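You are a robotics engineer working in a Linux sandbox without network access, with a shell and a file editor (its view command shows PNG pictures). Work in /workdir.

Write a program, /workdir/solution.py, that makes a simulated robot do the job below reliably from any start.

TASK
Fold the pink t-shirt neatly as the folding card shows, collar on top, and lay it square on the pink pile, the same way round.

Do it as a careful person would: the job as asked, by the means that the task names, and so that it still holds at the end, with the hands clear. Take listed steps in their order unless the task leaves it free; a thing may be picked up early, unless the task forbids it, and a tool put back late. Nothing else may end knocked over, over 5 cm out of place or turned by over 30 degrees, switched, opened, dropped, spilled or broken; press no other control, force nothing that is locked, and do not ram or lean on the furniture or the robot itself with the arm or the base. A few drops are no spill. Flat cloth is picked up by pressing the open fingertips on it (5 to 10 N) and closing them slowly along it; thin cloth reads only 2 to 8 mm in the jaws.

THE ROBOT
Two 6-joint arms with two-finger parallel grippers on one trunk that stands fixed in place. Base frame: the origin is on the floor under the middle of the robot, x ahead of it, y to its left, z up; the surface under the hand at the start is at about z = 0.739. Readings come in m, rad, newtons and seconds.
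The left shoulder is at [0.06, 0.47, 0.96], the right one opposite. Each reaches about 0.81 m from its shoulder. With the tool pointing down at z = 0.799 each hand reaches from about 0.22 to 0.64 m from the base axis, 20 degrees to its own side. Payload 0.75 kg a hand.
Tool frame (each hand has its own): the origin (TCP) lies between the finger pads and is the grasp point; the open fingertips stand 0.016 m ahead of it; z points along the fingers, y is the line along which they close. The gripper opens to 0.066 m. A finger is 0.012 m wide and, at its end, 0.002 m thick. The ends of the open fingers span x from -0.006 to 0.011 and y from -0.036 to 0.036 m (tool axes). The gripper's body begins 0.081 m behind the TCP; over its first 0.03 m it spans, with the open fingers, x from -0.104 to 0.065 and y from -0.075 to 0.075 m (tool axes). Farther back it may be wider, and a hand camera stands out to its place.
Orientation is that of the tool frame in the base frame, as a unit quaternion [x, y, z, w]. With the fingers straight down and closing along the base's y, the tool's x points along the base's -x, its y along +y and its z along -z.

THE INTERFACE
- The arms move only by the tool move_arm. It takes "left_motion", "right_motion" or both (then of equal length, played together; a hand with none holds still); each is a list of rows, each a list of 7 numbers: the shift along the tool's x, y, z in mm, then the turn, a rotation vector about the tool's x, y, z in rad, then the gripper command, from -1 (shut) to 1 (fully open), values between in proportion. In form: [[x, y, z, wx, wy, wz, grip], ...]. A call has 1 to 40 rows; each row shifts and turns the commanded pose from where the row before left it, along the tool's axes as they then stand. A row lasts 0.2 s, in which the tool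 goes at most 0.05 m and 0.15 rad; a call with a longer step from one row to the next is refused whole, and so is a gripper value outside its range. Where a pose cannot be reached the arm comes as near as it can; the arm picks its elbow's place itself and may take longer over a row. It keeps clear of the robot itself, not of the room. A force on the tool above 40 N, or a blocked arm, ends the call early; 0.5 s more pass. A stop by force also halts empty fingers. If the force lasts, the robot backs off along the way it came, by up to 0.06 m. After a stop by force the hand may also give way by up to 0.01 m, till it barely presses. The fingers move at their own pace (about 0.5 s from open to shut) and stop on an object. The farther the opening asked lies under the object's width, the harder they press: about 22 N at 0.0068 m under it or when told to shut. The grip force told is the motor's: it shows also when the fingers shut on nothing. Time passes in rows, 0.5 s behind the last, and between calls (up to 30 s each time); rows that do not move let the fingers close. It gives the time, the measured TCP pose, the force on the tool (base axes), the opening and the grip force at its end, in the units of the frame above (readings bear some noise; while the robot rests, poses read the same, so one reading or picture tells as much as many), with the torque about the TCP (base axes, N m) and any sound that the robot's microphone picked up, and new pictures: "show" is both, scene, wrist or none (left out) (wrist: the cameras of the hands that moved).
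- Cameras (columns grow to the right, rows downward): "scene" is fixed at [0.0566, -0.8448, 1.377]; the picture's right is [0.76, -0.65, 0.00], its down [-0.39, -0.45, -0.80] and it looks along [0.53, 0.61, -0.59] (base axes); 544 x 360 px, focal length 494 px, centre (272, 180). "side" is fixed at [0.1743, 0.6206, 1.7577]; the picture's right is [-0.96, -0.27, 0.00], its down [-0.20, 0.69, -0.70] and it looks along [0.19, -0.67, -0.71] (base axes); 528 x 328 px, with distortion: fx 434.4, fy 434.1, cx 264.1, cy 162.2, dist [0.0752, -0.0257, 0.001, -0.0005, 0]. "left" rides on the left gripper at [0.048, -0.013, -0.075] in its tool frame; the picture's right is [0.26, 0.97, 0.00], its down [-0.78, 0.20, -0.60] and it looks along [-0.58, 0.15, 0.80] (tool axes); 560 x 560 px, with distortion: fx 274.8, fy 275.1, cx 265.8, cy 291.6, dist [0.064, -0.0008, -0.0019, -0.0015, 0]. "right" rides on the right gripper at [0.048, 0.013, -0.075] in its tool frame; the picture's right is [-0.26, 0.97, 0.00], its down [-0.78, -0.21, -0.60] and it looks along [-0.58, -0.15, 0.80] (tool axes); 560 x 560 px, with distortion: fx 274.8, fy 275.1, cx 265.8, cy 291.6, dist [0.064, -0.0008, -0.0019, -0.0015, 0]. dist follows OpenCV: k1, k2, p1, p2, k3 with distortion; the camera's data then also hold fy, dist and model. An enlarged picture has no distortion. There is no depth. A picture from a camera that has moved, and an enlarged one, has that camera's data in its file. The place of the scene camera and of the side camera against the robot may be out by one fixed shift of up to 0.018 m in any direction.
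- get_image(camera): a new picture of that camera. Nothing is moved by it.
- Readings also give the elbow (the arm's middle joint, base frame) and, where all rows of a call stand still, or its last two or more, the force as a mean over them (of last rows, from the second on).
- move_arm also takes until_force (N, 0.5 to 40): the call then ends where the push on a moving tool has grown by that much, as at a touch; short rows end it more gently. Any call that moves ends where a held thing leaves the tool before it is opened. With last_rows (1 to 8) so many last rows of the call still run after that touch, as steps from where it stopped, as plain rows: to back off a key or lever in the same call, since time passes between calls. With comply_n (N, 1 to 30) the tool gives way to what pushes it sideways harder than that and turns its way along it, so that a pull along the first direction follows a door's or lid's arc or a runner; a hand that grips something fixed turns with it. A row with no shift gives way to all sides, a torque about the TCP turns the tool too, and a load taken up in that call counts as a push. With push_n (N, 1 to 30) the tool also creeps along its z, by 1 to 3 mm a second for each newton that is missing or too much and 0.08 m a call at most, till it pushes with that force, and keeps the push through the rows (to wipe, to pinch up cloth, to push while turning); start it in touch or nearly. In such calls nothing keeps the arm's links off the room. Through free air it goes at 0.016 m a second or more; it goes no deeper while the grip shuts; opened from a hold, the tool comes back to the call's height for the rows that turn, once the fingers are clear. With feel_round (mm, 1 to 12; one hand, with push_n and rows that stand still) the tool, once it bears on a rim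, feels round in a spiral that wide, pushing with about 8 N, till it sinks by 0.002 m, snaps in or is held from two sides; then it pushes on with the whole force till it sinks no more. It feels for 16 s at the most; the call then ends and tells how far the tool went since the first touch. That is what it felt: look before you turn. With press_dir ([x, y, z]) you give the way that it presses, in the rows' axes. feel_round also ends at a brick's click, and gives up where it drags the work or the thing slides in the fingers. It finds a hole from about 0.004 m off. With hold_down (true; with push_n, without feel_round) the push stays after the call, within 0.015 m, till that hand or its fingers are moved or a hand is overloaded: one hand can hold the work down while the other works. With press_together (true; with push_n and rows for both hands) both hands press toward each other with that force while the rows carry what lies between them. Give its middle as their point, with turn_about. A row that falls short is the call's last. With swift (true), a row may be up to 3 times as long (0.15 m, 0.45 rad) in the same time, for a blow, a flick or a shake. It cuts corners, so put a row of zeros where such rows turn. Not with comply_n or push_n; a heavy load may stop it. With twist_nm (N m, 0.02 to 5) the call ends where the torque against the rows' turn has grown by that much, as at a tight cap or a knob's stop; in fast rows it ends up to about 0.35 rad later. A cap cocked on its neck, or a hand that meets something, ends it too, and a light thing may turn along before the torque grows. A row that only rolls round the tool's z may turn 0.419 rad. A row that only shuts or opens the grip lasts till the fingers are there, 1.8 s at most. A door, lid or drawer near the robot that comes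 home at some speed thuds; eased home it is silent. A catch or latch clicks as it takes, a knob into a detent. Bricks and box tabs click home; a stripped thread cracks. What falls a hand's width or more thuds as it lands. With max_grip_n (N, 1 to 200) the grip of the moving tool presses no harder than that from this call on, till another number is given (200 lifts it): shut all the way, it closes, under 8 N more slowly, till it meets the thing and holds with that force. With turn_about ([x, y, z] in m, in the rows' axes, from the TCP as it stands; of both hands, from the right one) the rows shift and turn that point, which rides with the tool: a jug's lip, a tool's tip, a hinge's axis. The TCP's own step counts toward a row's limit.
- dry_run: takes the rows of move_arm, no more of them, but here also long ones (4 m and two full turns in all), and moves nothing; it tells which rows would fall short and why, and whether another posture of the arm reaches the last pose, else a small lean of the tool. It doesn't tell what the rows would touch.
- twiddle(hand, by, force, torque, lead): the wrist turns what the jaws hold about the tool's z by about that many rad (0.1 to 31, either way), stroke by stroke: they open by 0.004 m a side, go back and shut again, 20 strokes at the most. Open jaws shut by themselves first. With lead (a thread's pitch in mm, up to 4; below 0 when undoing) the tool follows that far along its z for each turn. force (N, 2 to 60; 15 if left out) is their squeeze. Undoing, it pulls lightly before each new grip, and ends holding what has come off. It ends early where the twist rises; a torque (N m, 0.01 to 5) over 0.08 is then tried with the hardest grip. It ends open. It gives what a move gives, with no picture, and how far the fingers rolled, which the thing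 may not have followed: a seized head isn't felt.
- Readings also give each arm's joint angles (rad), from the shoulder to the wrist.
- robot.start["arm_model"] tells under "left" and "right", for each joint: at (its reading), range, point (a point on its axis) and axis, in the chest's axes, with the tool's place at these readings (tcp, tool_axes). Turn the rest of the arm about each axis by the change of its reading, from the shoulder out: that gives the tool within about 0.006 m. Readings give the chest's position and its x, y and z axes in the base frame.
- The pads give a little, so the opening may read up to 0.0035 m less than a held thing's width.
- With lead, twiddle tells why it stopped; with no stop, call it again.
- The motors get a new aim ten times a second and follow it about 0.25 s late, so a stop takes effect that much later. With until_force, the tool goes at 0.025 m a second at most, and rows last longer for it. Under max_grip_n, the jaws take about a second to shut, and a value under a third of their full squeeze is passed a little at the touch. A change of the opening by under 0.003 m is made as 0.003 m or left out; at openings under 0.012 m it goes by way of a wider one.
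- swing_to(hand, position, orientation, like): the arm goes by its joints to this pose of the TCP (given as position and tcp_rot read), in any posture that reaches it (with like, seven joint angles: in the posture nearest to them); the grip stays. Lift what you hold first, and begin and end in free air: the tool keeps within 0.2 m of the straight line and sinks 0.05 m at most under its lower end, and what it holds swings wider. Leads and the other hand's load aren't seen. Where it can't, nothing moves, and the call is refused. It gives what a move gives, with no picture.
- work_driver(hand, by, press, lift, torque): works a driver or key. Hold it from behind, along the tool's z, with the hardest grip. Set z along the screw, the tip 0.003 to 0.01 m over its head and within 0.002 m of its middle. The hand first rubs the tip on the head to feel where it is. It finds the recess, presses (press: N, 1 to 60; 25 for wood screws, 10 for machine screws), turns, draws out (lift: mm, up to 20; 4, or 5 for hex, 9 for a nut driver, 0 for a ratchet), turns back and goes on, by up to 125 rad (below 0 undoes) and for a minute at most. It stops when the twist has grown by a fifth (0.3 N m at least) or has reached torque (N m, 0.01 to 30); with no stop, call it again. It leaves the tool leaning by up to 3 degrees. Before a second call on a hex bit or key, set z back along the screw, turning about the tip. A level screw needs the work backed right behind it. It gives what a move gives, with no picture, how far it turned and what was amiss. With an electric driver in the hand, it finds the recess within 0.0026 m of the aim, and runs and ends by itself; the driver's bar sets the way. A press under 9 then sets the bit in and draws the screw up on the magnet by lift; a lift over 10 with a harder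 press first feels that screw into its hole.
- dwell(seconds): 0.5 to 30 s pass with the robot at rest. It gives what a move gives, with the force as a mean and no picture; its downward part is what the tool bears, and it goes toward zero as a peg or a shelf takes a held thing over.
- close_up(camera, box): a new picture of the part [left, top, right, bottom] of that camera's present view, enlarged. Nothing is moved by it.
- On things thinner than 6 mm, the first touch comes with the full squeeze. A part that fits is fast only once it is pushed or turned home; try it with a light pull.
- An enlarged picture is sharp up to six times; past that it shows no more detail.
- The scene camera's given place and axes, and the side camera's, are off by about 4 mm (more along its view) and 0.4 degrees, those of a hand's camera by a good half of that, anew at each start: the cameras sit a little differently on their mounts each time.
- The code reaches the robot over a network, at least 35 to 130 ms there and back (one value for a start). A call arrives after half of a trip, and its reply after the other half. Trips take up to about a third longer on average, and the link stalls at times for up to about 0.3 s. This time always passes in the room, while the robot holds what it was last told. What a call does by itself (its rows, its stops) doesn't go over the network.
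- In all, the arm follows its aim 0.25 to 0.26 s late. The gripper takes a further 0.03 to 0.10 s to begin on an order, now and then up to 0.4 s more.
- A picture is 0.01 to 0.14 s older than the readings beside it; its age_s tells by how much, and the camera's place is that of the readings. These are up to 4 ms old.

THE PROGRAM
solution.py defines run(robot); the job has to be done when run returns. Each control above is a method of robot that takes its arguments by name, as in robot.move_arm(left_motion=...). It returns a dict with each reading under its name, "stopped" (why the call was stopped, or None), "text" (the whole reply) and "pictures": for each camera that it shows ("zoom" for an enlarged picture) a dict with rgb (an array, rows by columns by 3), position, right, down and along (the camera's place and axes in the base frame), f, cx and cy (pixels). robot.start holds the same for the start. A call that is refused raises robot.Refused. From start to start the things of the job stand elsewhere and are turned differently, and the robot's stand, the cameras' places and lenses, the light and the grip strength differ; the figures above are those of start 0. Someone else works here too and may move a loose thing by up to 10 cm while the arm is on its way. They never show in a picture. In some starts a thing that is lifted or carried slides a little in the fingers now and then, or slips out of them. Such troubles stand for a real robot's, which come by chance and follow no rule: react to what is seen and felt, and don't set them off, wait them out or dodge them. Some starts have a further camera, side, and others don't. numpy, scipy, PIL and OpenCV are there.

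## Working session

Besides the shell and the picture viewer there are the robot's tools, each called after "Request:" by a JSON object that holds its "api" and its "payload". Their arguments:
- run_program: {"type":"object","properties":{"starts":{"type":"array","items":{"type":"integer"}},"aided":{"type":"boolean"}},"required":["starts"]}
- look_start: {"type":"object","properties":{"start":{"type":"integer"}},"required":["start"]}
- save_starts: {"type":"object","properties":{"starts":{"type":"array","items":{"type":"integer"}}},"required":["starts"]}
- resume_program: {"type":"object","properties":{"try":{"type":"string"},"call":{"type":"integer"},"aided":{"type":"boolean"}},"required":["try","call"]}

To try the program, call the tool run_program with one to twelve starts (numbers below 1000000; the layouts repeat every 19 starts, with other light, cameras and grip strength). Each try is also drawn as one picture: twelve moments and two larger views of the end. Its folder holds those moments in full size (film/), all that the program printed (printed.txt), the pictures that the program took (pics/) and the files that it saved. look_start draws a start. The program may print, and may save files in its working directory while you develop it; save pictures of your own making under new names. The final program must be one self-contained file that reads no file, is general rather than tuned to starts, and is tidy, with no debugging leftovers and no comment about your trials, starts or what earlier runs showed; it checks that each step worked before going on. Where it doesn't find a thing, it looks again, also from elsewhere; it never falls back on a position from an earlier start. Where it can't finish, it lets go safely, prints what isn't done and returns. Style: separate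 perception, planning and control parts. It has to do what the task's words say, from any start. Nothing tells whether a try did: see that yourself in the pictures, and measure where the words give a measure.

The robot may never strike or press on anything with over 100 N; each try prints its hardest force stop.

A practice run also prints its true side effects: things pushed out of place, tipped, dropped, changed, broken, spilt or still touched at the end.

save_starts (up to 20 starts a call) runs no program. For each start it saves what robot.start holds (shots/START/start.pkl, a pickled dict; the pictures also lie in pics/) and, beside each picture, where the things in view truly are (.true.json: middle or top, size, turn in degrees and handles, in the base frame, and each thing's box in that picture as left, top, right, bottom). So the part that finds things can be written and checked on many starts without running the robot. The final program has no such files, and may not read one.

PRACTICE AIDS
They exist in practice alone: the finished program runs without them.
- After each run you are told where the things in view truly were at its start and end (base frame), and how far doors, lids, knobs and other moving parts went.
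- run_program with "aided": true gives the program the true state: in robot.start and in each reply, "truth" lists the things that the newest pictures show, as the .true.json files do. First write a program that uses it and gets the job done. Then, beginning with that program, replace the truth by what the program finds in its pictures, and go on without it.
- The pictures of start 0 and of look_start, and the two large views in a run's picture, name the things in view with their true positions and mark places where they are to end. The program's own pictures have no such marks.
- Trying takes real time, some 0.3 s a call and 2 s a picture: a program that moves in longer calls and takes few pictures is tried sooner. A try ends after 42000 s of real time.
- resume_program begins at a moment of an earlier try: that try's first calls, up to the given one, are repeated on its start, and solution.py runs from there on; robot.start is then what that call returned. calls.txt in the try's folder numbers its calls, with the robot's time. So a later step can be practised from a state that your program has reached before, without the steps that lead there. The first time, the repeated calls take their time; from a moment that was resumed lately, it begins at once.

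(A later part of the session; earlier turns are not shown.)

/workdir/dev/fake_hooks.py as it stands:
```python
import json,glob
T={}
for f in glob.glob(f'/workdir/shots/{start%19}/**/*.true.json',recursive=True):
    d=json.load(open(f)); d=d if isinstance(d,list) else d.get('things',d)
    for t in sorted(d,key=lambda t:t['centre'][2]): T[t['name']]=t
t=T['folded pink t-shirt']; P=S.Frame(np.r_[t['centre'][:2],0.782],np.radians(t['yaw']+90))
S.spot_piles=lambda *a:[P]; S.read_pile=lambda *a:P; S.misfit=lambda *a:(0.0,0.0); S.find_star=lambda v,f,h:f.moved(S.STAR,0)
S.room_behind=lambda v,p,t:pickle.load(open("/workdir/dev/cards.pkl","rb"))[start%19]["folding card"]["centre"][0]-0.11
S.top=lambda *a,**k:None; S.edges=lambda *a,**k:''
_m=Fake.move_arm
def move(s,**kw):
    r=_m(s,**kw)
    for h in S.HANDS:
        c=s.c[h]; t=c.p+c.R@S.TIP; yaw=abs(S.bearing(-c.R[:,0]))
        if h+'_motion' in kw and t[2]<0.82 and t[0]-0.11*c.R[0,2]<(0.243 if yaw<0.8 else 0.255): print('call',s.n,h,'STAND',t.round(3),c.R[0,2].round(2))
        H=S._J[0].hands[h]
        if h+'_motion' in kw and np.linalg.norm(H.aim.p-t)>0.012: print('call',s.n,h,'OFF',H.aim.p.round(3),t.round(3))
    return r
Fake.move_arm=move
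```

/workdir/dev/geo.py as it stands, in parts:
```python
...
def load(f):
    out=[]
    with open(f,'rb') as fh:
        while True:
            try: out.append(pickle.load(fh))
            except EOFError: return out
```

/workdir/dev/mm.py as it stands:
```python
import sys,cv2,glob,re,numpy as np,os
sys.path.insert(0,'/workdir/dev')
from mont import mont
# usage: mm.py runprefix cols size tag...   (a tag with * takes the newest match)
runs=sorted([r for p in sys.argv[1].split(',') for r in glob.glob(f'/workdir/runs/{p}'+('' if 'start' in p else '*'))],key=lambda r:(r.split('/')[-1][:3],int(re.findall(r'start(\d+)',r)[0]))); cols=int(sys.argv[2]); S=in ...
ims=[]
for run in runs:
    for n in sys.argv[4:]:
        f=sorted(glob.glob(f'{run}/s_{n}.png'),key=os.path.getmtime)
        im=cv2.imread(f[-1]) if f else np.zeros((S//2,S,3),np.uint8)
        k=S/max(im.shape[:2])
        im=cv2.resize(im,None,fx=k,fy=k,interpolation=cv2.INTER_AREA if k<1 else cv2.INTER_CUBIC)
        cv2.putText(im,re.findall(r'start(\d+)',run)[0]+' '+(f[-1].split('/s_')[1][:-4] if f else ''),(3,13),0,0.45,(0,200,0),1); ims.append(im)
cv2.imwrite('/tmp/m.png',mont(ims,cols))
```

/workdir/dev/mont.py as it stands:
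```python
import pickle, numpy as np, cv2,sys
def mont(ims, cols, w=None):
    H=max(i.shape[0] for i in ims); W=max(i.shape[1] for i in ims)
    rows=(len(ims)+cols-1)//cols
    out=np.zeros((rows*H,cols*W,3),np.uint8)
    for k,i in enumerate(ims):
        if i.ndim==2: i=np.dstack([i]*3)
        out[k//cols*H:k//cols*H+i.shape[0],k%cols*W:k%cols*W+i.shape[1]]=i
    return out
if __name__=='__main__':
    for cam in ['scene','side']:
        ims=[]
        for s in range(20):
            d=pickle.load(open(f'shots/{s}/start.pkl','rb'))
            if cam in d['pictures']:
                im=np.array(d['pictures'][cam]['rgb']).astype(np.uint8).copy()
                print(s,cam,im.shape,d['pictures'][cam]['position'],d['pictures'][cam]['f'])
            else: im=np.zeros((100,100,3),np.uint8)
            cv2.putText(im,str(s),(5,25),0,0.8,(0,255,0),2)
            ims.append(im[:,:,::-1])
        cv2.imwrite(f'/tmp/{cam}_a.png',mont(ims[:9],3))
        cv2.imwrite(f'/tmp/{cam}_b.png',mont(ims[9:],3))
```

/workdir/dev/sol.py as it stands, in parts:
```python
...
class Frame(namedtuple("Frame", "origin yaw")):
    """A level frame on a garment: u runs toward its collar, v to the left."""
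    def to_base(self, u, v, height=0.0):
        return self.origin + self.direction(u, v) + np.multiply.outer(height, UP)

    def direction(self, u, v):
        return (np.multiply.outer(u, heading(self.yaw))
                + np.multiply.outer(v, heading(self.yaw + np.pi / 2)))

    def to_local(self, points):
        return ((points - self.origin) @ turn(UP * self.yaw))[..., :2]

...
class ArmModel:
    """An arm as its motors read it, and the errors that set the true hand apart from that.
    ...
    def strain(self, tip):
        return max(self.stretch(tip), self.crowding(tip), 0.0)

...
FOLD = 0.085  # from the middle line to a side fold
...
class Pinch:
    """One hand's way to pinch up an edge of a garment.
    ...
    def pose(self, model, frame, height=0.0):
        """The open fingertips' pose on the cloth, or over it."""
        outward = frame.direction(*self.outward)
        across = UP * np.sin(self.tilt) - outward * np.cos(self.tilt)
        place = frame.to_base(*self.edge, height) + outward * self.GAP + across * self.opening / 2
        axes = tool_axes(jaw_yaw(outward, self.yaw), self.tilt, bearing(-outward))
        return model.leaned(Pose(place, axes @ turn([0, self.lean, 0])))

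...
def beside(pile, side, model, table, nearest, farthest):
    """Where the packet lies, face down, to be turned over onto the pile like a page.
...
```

View /tmp/m.png

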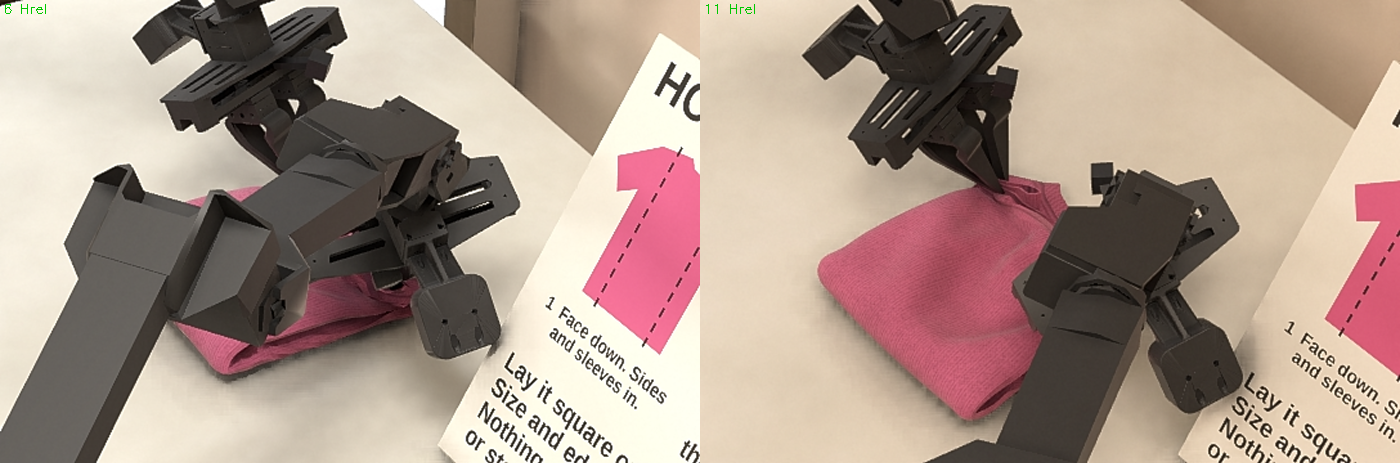

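```bash
cd /workdir && cat > dev/land.py <<'EOF'
import sys,glob,re,numpy as np
sys.path.insert(0,'/workdir/dev')
from sol import *
def fr(s):
    x,y,a=map(float,s.split(',')); return Frame(np.array([x/1000,y/1000,0]),np.radians(a))
for p in sys.argv[1].split(','):
  for run in sorted(glob.glob(f'/workdir/runs/{p}*'),key=lambda r:int(re.findall(r'start(\d+)',r)[0])):
    T=open(run+'/dev.txt').read()
    P=re.findall(r'\nP\d n (\d+) \((.*?)\) \((.*?)\)',T); pile=re.findall(r"pile True \('\((.*?)\)",T)
    E=re.findall(r'E\d star (.*)',T); Tr=re.findall(r'E\d true .*?\]\] (.*)',T)
    if not P: print(run); continue
    pile=fr(pile[-1]); goal,pk=fr(P[-1][1]),fr(P[-1][2])
    print(run.split('/')[-1],'n',P[-1][0],'psi %.0f'%np.degrees(pile.yaw),'plan %.0f mis %.0f'%(np.degrees(goal.yaw-pile.yaw),np.degrees(pk.yaw-pile.yaw)),'err',np.round(goal.to_local(pk.origin)*1000),'hinge',np.round(pile.to_local(pk.to_base(0,-FOLD))*1000),'|',E[-1] if E else '',Tr[-1] if Tr else '')
EOF
python3 dev/land.py 020; python3 dev/mm.py 020 6 300 E1
```

```text
020_start0 n 114 psi -17 plan -0 mis 2 err [-8.  1.] hinge [ -5. 113.] | [-0.  2.] 2.1 [17. 22.] ([[93, 45], [75, -52], [13, 42], [2, -30], [88, -3]], 42)
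020_start1 n 128 psi -19 plan 16 mis 20 err [-11.   0.] hinge [-41. 125.] | [-14.   9.] 16.2 [22. 16.] ([[82, 61], [87, -27], [-4, 42], [2, -47], [74, 28]], 43)
020_start2 n 138 psi 3 plan -1 mis 1 err [ 2. -0.] hinge [  7. 112.] | [-1.  4.] 6.2 [23. 24.] ([[92, 68], [82, -57], [18, 34], [12, -25], [88, 14]], 43)
020_start5 n 128 psi -26 plan 1 mis 2 err [-7. 12.] hinge [ -8. 124.] | [-9.  7.] 4.6 [ 8. 14.] ([[81, 66], [74, -29], [12, 48], [-3, -33], [78, 16]], 33)
020_start6 n 128 psi -10 plan -0 mis 1 err [-2.  7.] hinge [ -1. 118.] | [-2.  3.] 0.1 [13. 22.] ([[93, 37], [70, -55], [18, 38], [2, -39], [88, -3]], 40)
020_start8 n 110 psi -9 plan -0 mis 1 err [-4.  3.] hinge [ -3. 114.] | [1. 2.] 5.6 [21. 24.] ([[87, 32], [77, -56], [13, 46], [9, -31], [89, -4]], 44)
020_start9 n 123 psi 3 plan -0 mis 2 err [-1. -4.] hinge [  3. 107.] | [-0.  5.] 4.9 [16. 22.] ([[83, 54], [80, -58], [12, 33], [8, -39], [86, -1]], 49)
020_start10 n 127 psi 3 plan -0 mis 3 err [1. 1.] hinge [  6. 112.] | [-4.  4.] 3.5 [14. 18.] ([[93, 57], [80, -44], [14, 37], [10, -36], [86, 4]], 33)
020_start11 n 117 psi 30 plan -14 mis -16 err [5. 1.] hinge [ 33. 124.] | [-5. 14.] -1.0 [16. 18.] ([[84, 36], [69, -43], [17, 44], [3, -33], [84, 6]], 35)
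020_start12 n 124 psi 0 plan -0 mis -1 err [ 2. -1.] hinge [  2. 111.] | [-12.   4.] 4.7 [13. 10.] ([[86, 57], [74, -41], [11, 41], [-18, -45], [79, 6]], 39)
020_start14 n 128 psi 16 plan -0 mis 1 err [-0.  2.] hinge [  1. 114.] | [-2.  6.] 4.2 [12. 22.] ([[94, 45], [82, -52], [20, 37], [19, -36], [89, 5]], 37)
020_start15 n 139 psi -33 plan 0 mis 1 err [-1.  2.] hinge [  1. 113.] | [-5.  3.] 5.7 [18. 18.] ([[74, 59], [72, -51], [6, 33], [7, -30], [78, 4]], 37)
```

View /tmp/m.png

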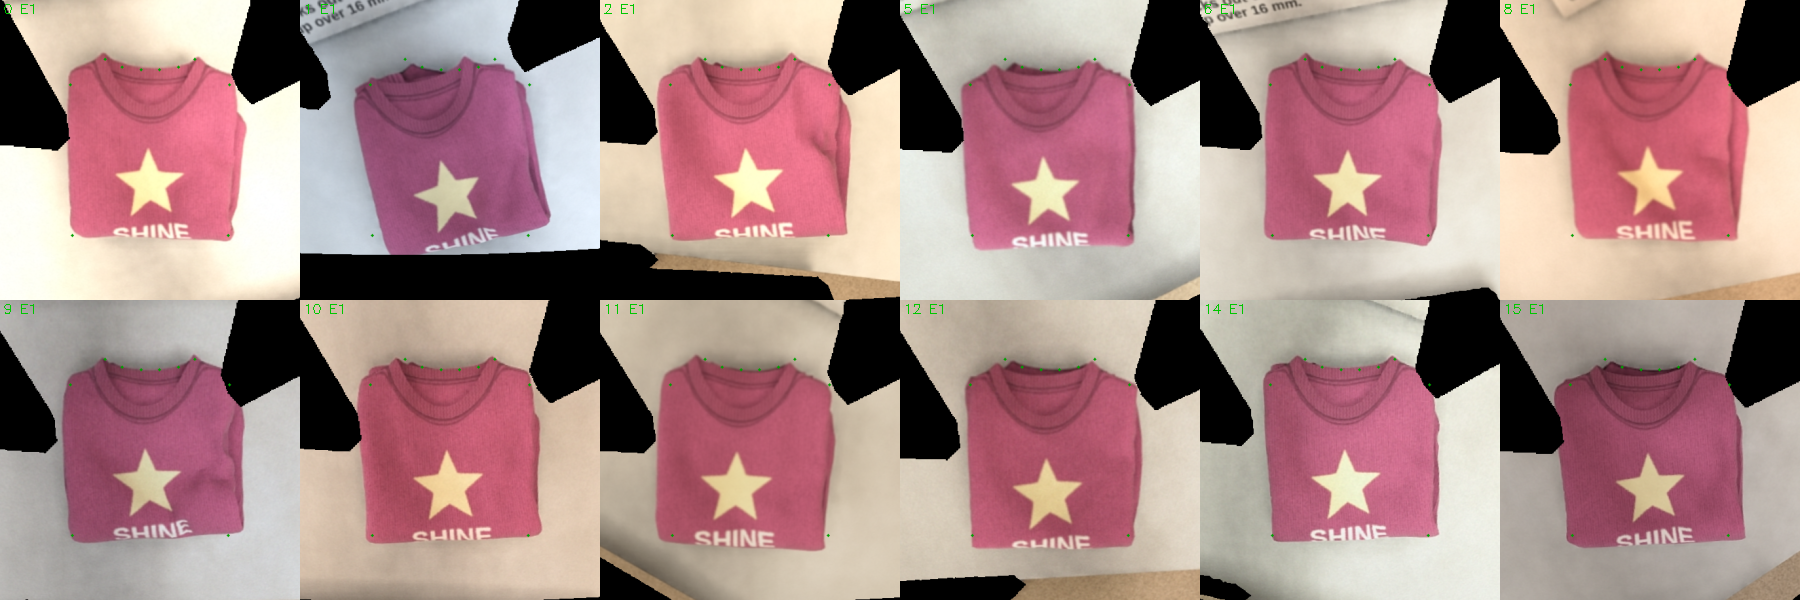

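```bash
cd /workdir && for s in 0 1 2 5 6 8 9 10 11 12 14 15; do f=runs/020_start$s/dev.txt; echo "$s $(grep '^Hx1' $f | sed 's/.*(\[\[/[[/' | cut -c1-100) | $(grep '^P[0-9]' $f | tail -1| sed 's/.*(\[\[/[[/' | cut -c1-62) | $(sed -n '/== P/,$p' $f | grep -o ' o[0-9]\.[0-9]' | tr -d '\n') $(grep 'E1 true' $f | sed 's/.*\]\],//')"; done; python3 dev/mm.py 020 6 300 'P?' El
```

```text
0 [[386, -44], [385, 26], [309, -57], [301, 23], [389, -6]], 40) -78:81 -82:82 -80:83 u204:382 u200:37 | [[389, -40], [390, 31], [310, -50], [304, 31], [393, -2]], 36) |  o7.3 o6.5  42)
1 [[382, -37], [378, 27], [296, -54], [287, 48], [373, -12]], 35) -86:86 -84:84 -81:82 u198:377 u197:3 | [[385, -41], [386, 24], [299, -53], [296, 50], [379, -15]], 31 |  o6.5 o5.8  43)
2 [[379, -43], [381, 39], [306, -36], [297, 44], [382, -5]], 43) -90:86 -86:86 -87:84 u201:380 u198:37 | [[379, -40], [385, 40], [308, -30], [301, 49], [385, -1]], 38) |  o6.8 o5.1  43)
5 [[383, -39], [379, 29], [313, -38], [298, 48], [384, -1]], 34) -82:83 -84:84 -83:79 u202:381 u198:38 | [[386, -39], [380, 32], [316, -37], [300, 51], [388, 1]], 34)  |  o5.8 o4.7  33)
6 [[381, -34], [385, 48], [306, -39], [296, 47], [381, 2]], 34) -85:83 -84:84 -83:83 u200:378 u197:378 | [[385, -34], [387, 49], [309, -39], [299, 48], [384, 3]], 34)  |  o6.2 o5.7  40)
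8 [[378, -27], [381, 42], [303, -46], [300, 35], [388, 6]], 35) -270:83 -83:83 -83:75 u200:379 u197:38 | [[378, -29], [382, 42], [304, -47], [302, 36], [389, 6]], 34)  |  o4.8 o7.7 o6.8  44)
9 [[379, -55], [384, 33], [306, -48], [300, 33], [386, -4]], 48) -88:86 -85:84 -83:82 u199:378 u198:38 | [[378, -49], [388, 39], [305, -39], [304, 41], [388, 1]], 46)  |  o7.4 o6.0  49)
10 [[383, -50], [382, 27], [306, -51], [297, 35], [382, -9]], 33) -88:85 -84:83 -84:81 u202:379 u198:38 | [[380, -49], [382, 30], [303, -46], [299, 41], [382, -7]], 32) |  o5.9 o5.9  33)
11 [[383, -24], [379, 39], [317, -36], [305, 51], [389, 3]], 37) -83:86 -84:84 -83:80 u200:382 u198:383 | [[386, -28], [382, 38], [321, -40], [308, 49], [393, 0]], 35)  |  o7.9 o5.8  35)
12 [[376, -35], [378, 30], [306, -44], [279, 45], [381, -4]], 45) -270:77 -81:81 -79:81 u204:380 u197:3 | [[382, -38], [381, 28], [310, -45], [283, 45], [385, -4]], 38) |  o5.6 o4.8  39)
14 [[384, -36], [382, 35], [310, -43], [305, 34], [384, -5]], 39) -83:83 -82:82 -79:79 u200:379 u197:37 | [[384, -35], [385, 36], [312, -42], [309, 36], [387, -6]], 37) |  o6.1 o5.8  37)
15 [[374, -44], [380, 37], [308, -43], [303, 35], [383, -7]], 40) -82:86 -88:86 -85:83 u204:382 u197:38 | [[372, -44], [386, 39], [309, -38], [309, 42], [387, -6]], 37) |  o6.4 o6.1  37)
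```

View /tmp/m.png

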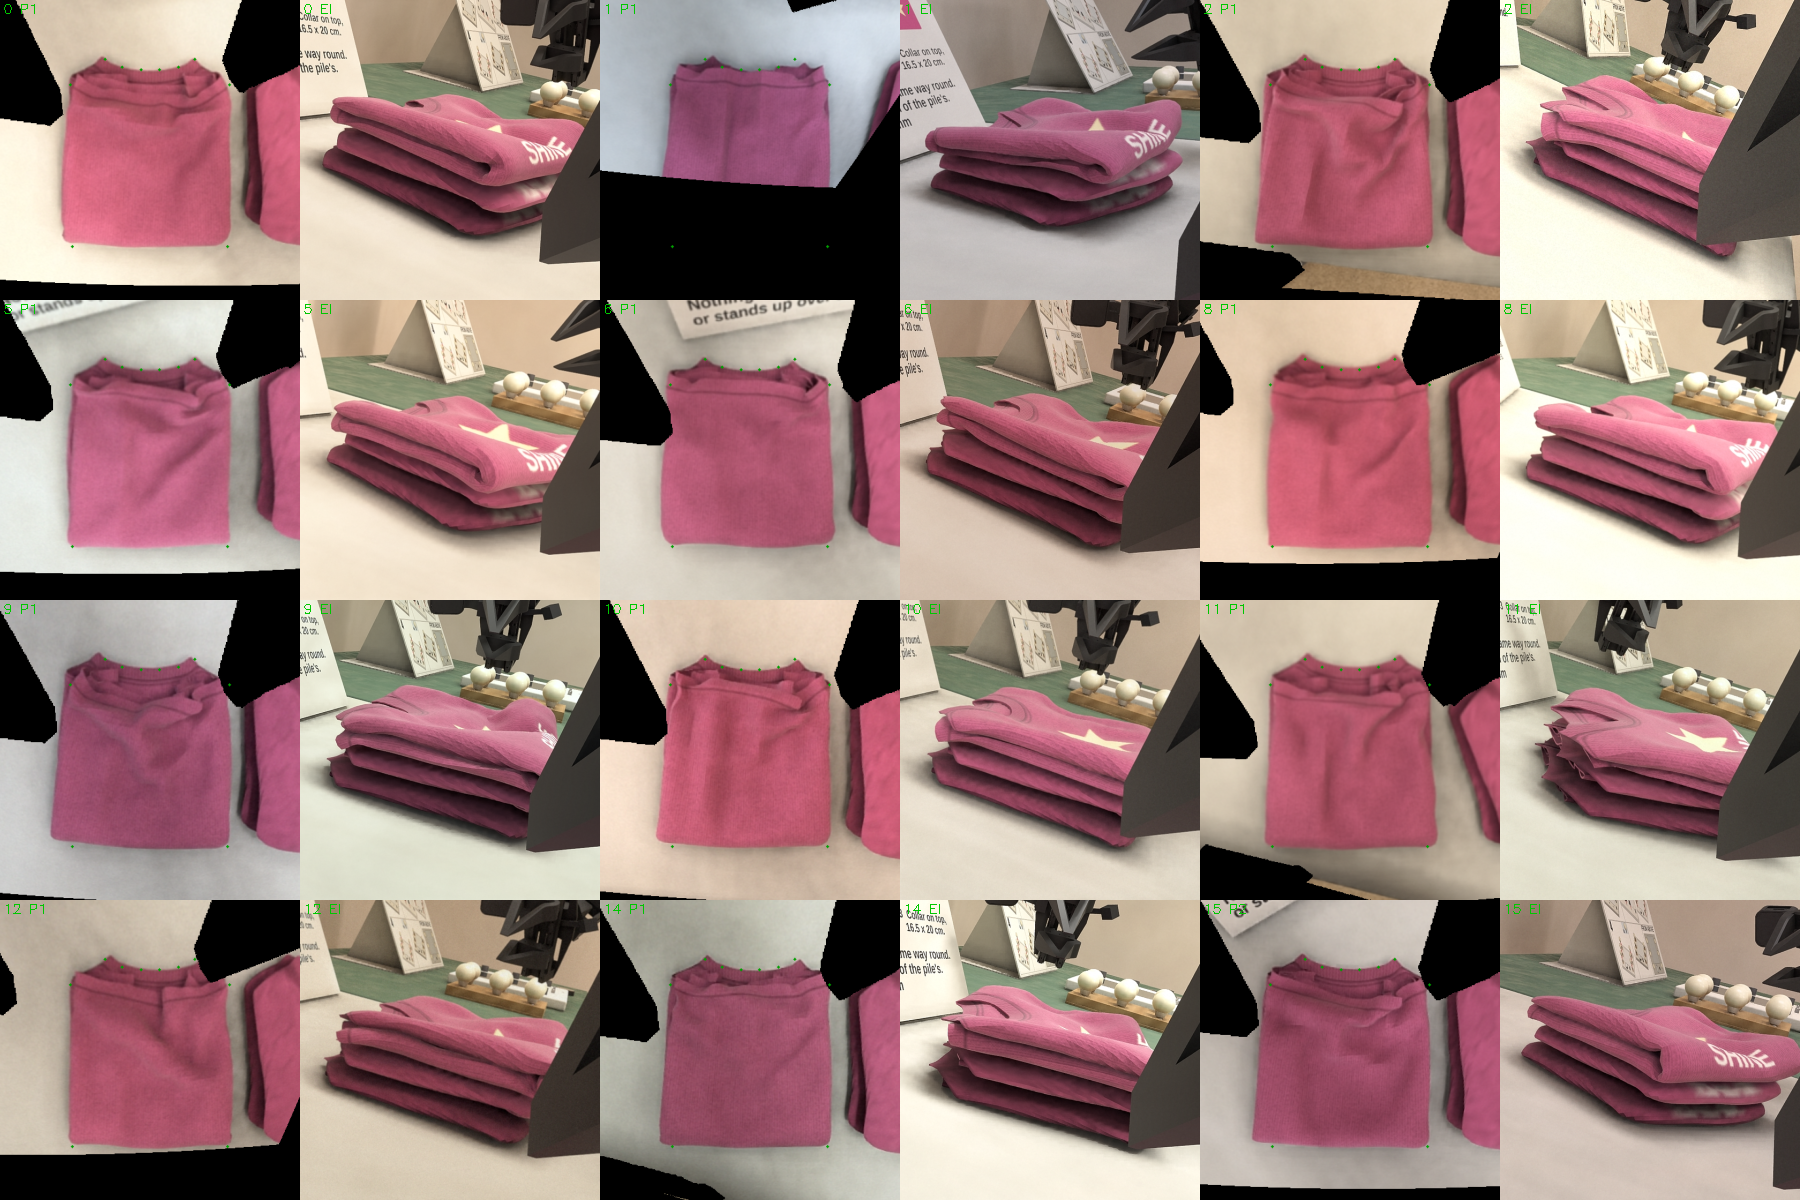

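```bash
cd /workdir && python3 dev/mm.py 020_start2,020_start5,020_start9,020_start10,020_start12,020_start14 6 320 H1 Hrel Hx1; for s in 2 5 9 10 12 14; do sed -n '/== H/,/== P/p' runs/020_start$s/dev.txt | grep -E "took|release"; done
```

```text
took {'left': ([4.0, 4.0], 0.0034), 'right': ([6.0, -16.0], 0.0037)}
release (218,-9,2.7) ([[370, -41], [378, 41], [329, -33], [319, 45], [404, -2]], 44)
took {'left': ([3.0, 0.0], 0.003), 'right': ([5.0, -13.0], 0.0034)}
release (227,-8,1.6) ([[384, -55], [393, 43], [333, -37], [318, 47], [404, 0]], 36)
took {'left': ([4.0, 15.0], 0.0035), 'right': ([4.0, -2.0], 0.0036)}
release (229,-14,2.7) ([[371, -58], [376, 37], [325, -47], [322, 33], [405, -7]], 48)
took {'left': ([2.0, 14.0], 0.0031), 'right': ([3.0, -4.0], 0.0032)}
release (227,-40,5.9) ([[384, -57], [386, 40], [325, -50], [314, 36], [399, -6]], 34)
took {'left': ([2.0, 7.0], 0.0036), 'right': ([4.0, -3.0], 0.0028)}
release (224,-11,3.0) ([[374, -41], [390, 35], [321, -45], [295, 45], [395, -4]], 47)
took {'left': ([2.0, -1.0], 0.0031), 'right': ([8.0, -12.0], 0.0037)}
release (219,-6,1.9) ([[387, -34], [393, 52], [328, -41], [322, 36], [400, -2]], 38)
```

View /tmp/m.png

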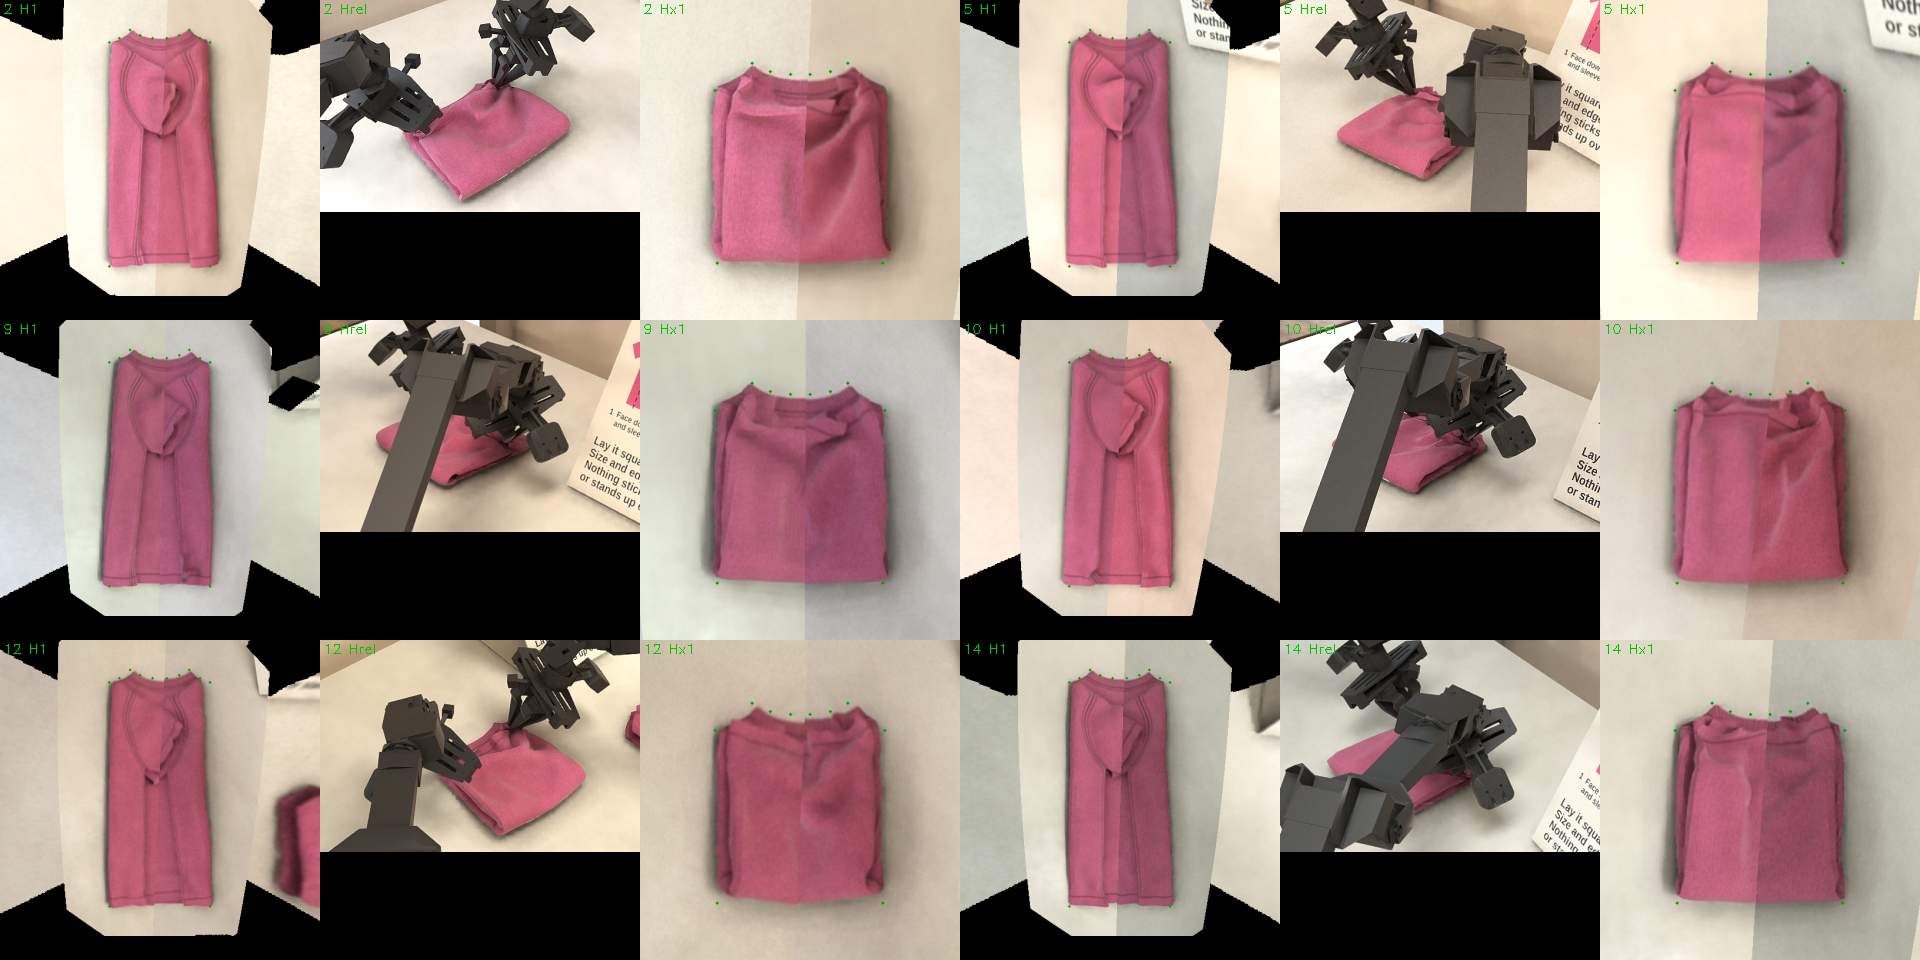

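```bash
cd /workdir && cat > /tmp/t.py <<'EOF'
import sys,pickle,glob; sys.path.insert(0,'/workdir/dev')
from sol import *
C=pickle.load(open('/workdir/dev/cards.pkl','rb'))
st=pickle.load(open('/workdir/shots/0/start.pkl','rb')); M=ArmModel(st,'right')
print(M.points, np.linalg.norm(np.diff(M.points,axis=0),axis=1), M.limits)
for k in sorted(C):
    P=C[k]['folded pink t-shirt']; c=C[k].get('folding card')
    pile=Frame(np.r_[P['centre'][:2],0.782],np.radians(P['yaw']+90)); far=(c['centre'][0]-0.0965-0.008) if c else 0.7
    g=beside(pile,1,M,0.74,0.2,far); g2=beside(pile,1,M,0.74,0.2,1.0); g3=beside(pile,1,M,0.74,0.0,far)
    out=[]
    for th,b in ((0.006,0.026),(0.010,0.026),(0.016,0.025),(0.022,0.023)):
        p=Pinch((0.006,FOLD),(0,1),b,th); pose=p.pose(M,g); out.append('%.2f/%.0f'%(np.arcsin(pose.R[:,2]@g.direction(1,0)),M.strain(pose)*1000))
    print(k,np.round(pile.origin[:2],3),round(np.degrees(pile.yaw)),'far %.3f'%far,'mis',[round(np.degrees(x.yaw-pile.yaw)) for x in (g,g2,g3)],out)
EOF
python3 /tmp/t.py
```

```text
[[ 0.0601 -0.4701  0.9119]
 [ 0.0601 -0.4701  0.96  ]
 [ 0.1515 -0.3519  1.2269]
 [ 0.2739 -0.1937  1.2251]
 [ 0.3351 -0.1147  1.2242]
 [ 0.3337 -0.1166  1.1194]] [0.0481     0.30587712 0.2000306  0.09993623 0.10482657] [[-3.05433  3.05433]
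 [-1.81514  1.22173]
 [ 0.03491  3.10669]
 [-3.05433  3.05433]
 [-1.8326   2.19911]
 [-3.05433  3.05433]]
0 [ 0.414 -0.42 ] -17 far 0.607 mis [0, 0, 0] ['-0.00/0', '0.02/0', '0.24/0', '0.48/0']
1 [ 0.5   -0.379] -19 far 0.671 mis [13, 13, 13] ['0.36/0', '0.50/0', '0.68/0', '0.80/6']
2 [ 0.327 -0.517] 3 far 0.574 mis [0, 0, 0] ['-0.00/0', '-0.00/0', '-0.00/0', '-0.00/0']
3 [ 0.379 -0.537] 7 far 0.582 mis [0, 0, 0] ['-0.00/0', '-0.00/0', '-0.00/0', '-0.00/0']
4 [ 0.405 -0.519] -21 far 0.607 mis [0, 0, 0] ['-0.00/0', '-0.00/0', '-0.00/0', '0.04/0']
5 [ 0.406 -0.392] -25 far 0.619 mis [2, 0, 2] ['0.12/0', '0.32/0', '0.62/0', '0.80/6']
6 [ 0.38  -0.455] -9 far 0.531 mis [0, 0, 0] ['0.00/0', '0.00/0', '0.00/0', '0.00/0']
7 [ 0.403 -0.452] 22 far 0.615 mis [0, 0, 0] ['0.00/0', '0.00/0', '0.00/0', '0.00/0']
8 [ 0.409 -0.335] -8 far 0.637 mis [0, 0, 0] ['0.08/0', '0.24/0', '0.50/0', '0.74/0']
9 [ 0.409 -0.4  ] 3 far 0.596 mis [0, 0, 0] ['-0.00/0', '-0.00/0', '-0.00/0', '-0.00/0']
10 [ 0.379 -0.407] 3 far 0.593 mis [0, 0, 0] ['-0.00/0', '-0.00/0', '-0.00/0', '-0.00/0']
11 [ 0.374 -0.339] 31 far 0.544 mis [-17, -17, 0] ['-0.00/0', '-0.00/0', '-0.00/0', '-0.00/0']
12 [ 0.405 -0.286] 1 far 0.646 mis [0, 0, 0] ['0.14/0', '0.30/0', '0.54/0', '0.76/0']
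13 [ 0.34  -0.482] -19 far 0.580 mis [0, 0, 0] ['-0.00/0', '-0.00/0', '-0.00/0', '-0.00/0']
14 [ 0.388 -0.437] 16 far 0.555 mis [0, 0, 0] ['-0.00/0', '-0.00/0', '0.00/0', '-0.00/0']
15 [ 0.409 -0.549] -33 far 0.671 mis [0, 0, 0] ['0.00/0', '0.00/0', '0.10/0', '0.32/0']
16 [ 0.453 -0.518] 25 far 0.679 mis [0, 0, 0] ['0.00/0', '-0.00/0', '0.00/0', '0.00/0']
17 [ 0.413 -0.388] -19 far 0.619 mis [0, 0, 0] ['0.06/0', '0.24/0', '0.52/0', '0.76/0']
18 [ 0.416 -0.388] 29 far 0.612 mis [-3, -3, 0] ['0.00/0', '0.00/0', '0.00/0', '0.00/0']
```

```bash
cd /workdir && cp -r dev/src dev/src_v20 && cat dev/sub.py && cat dev/fake.py | head -80
```

```text
def sub(p,*pairs):
    p='/workdir/dev/src/'+p; s=open(p).read()
    for a,b in pairs:
        if isinstance(a,tuple): i=s.index(a[0]); j=s.index(a[1],i) if a[1] else len(s); s=s[:i]+b+s[j:]
        else: assert a in s,a; s=s.replace(a,b)
    open(p,'w').write(s)
"""Kinematic stand-in to shake out Python errors before a real try."""
import sys,os,pickle,numpy as np,importlib.util
from scipy.spatial.transform import Rotation as Ro
start=int(sys.argv[1]) if len(sys.argv)>1 else 0
os.makedirs(f'/tmp/fake_start{start}',exist_ok=True); os.chdir(f'/tmp/fake_start{start}')
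spec=importlib.util.spec_from_file_location('S','/workdir/solution.py'); S=importlib.util.module_from_spec(spec); spec.loader.exec_module(S)
class Fake:
    class Refused(Exception): pass
    def __init__(s):
        s.start=pickle.load(open(f'/workdir/shots/{start%19}/start.pkl','rb')); s.r=dict(s.start,stopped=None,text='',pictures={})
        s.m={h:S.ArmModel(s.start,h) for h in S.HANDS}; s.q={h:np.array(s.start[h+'_joint angles'])[s.m[h].used] for h in S.HANDS}
        s.c={h:S.Pose(np.array(s.start[h+'_position']),Ro.from_quat(s.start[h+'_tcp_rot']).as_matrix()) for h in S.HANDS}; s.n=0
    def move_arm(s,**kw):
        s.n+=1
        for h in S.HANDS:
            rows=kw.get(h+'_motion')
            if not rows: continue
            for i,r in enumerate(rows):
                assert np.linalg.norm(r[:3])<=50 and np.linalg.norm(r[3:6])<=.15
                c=s.c[h]; s.c[h]=c=S.Pose(c.p+c.R@r[:3]/1000,c.R@S.turn(r[3:6]))
                q=s.m[h].solve(S.shifted(c,c.R@S.TIP),s.q[h]); miss=np.linalg.norm(s.m[h].forward(q)[0].p-c.p)
                if miss>.002 or np.abs(q-s.q[h]).max()>0.5 or (np.abs(q[:,None]-s.m[h].limits)<0.004).any(): print('call',s.n,h,'row',i,'miss',round(miss,4),q.round(2))
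                s.q[h]=q
            z=(c.p+c.R@S.TIP)[2]
            s.r.update({h+'_position':c.p,h+'_tcp_rot':Ro.from_matrix(c.R).as_quat(),h+'_joint angles':np.insert(q,2,0),h+'_opening':max(0.006,(r[6]+1)*.033),h+'_contact_force':[0,0,max(0,(0.742-z)*1700)]})
            n=len(rows)
        s.r['clock']=round(s.r['clock']+0.6+0.2*n,1)
        return dict(s.r)
    def get_image(s,camera,**k): return {'pictures':{camera:s.start['pictures'][camera]},'stopped':None,'text':''}
    close_up=get_image
    def dry_run(s,**k): return {'stopped':None,'text':'','pictures':{}}
    def dwell(s,**k): return dict(s.r)
S.fit_outline=lambda views,frame,*a,**k:(frame,1.0)
S.Calibration.fit=lambda self,views,shirt:(shirt,1.0)
if os.path.exists('/workdir/dev/fake_hooks.py'): exec(open('/workdir/dev/fake_hooks.py').read())
f=Fake(); S.run(f); print('clock',f.r['clock'],'moves',f.n)
```

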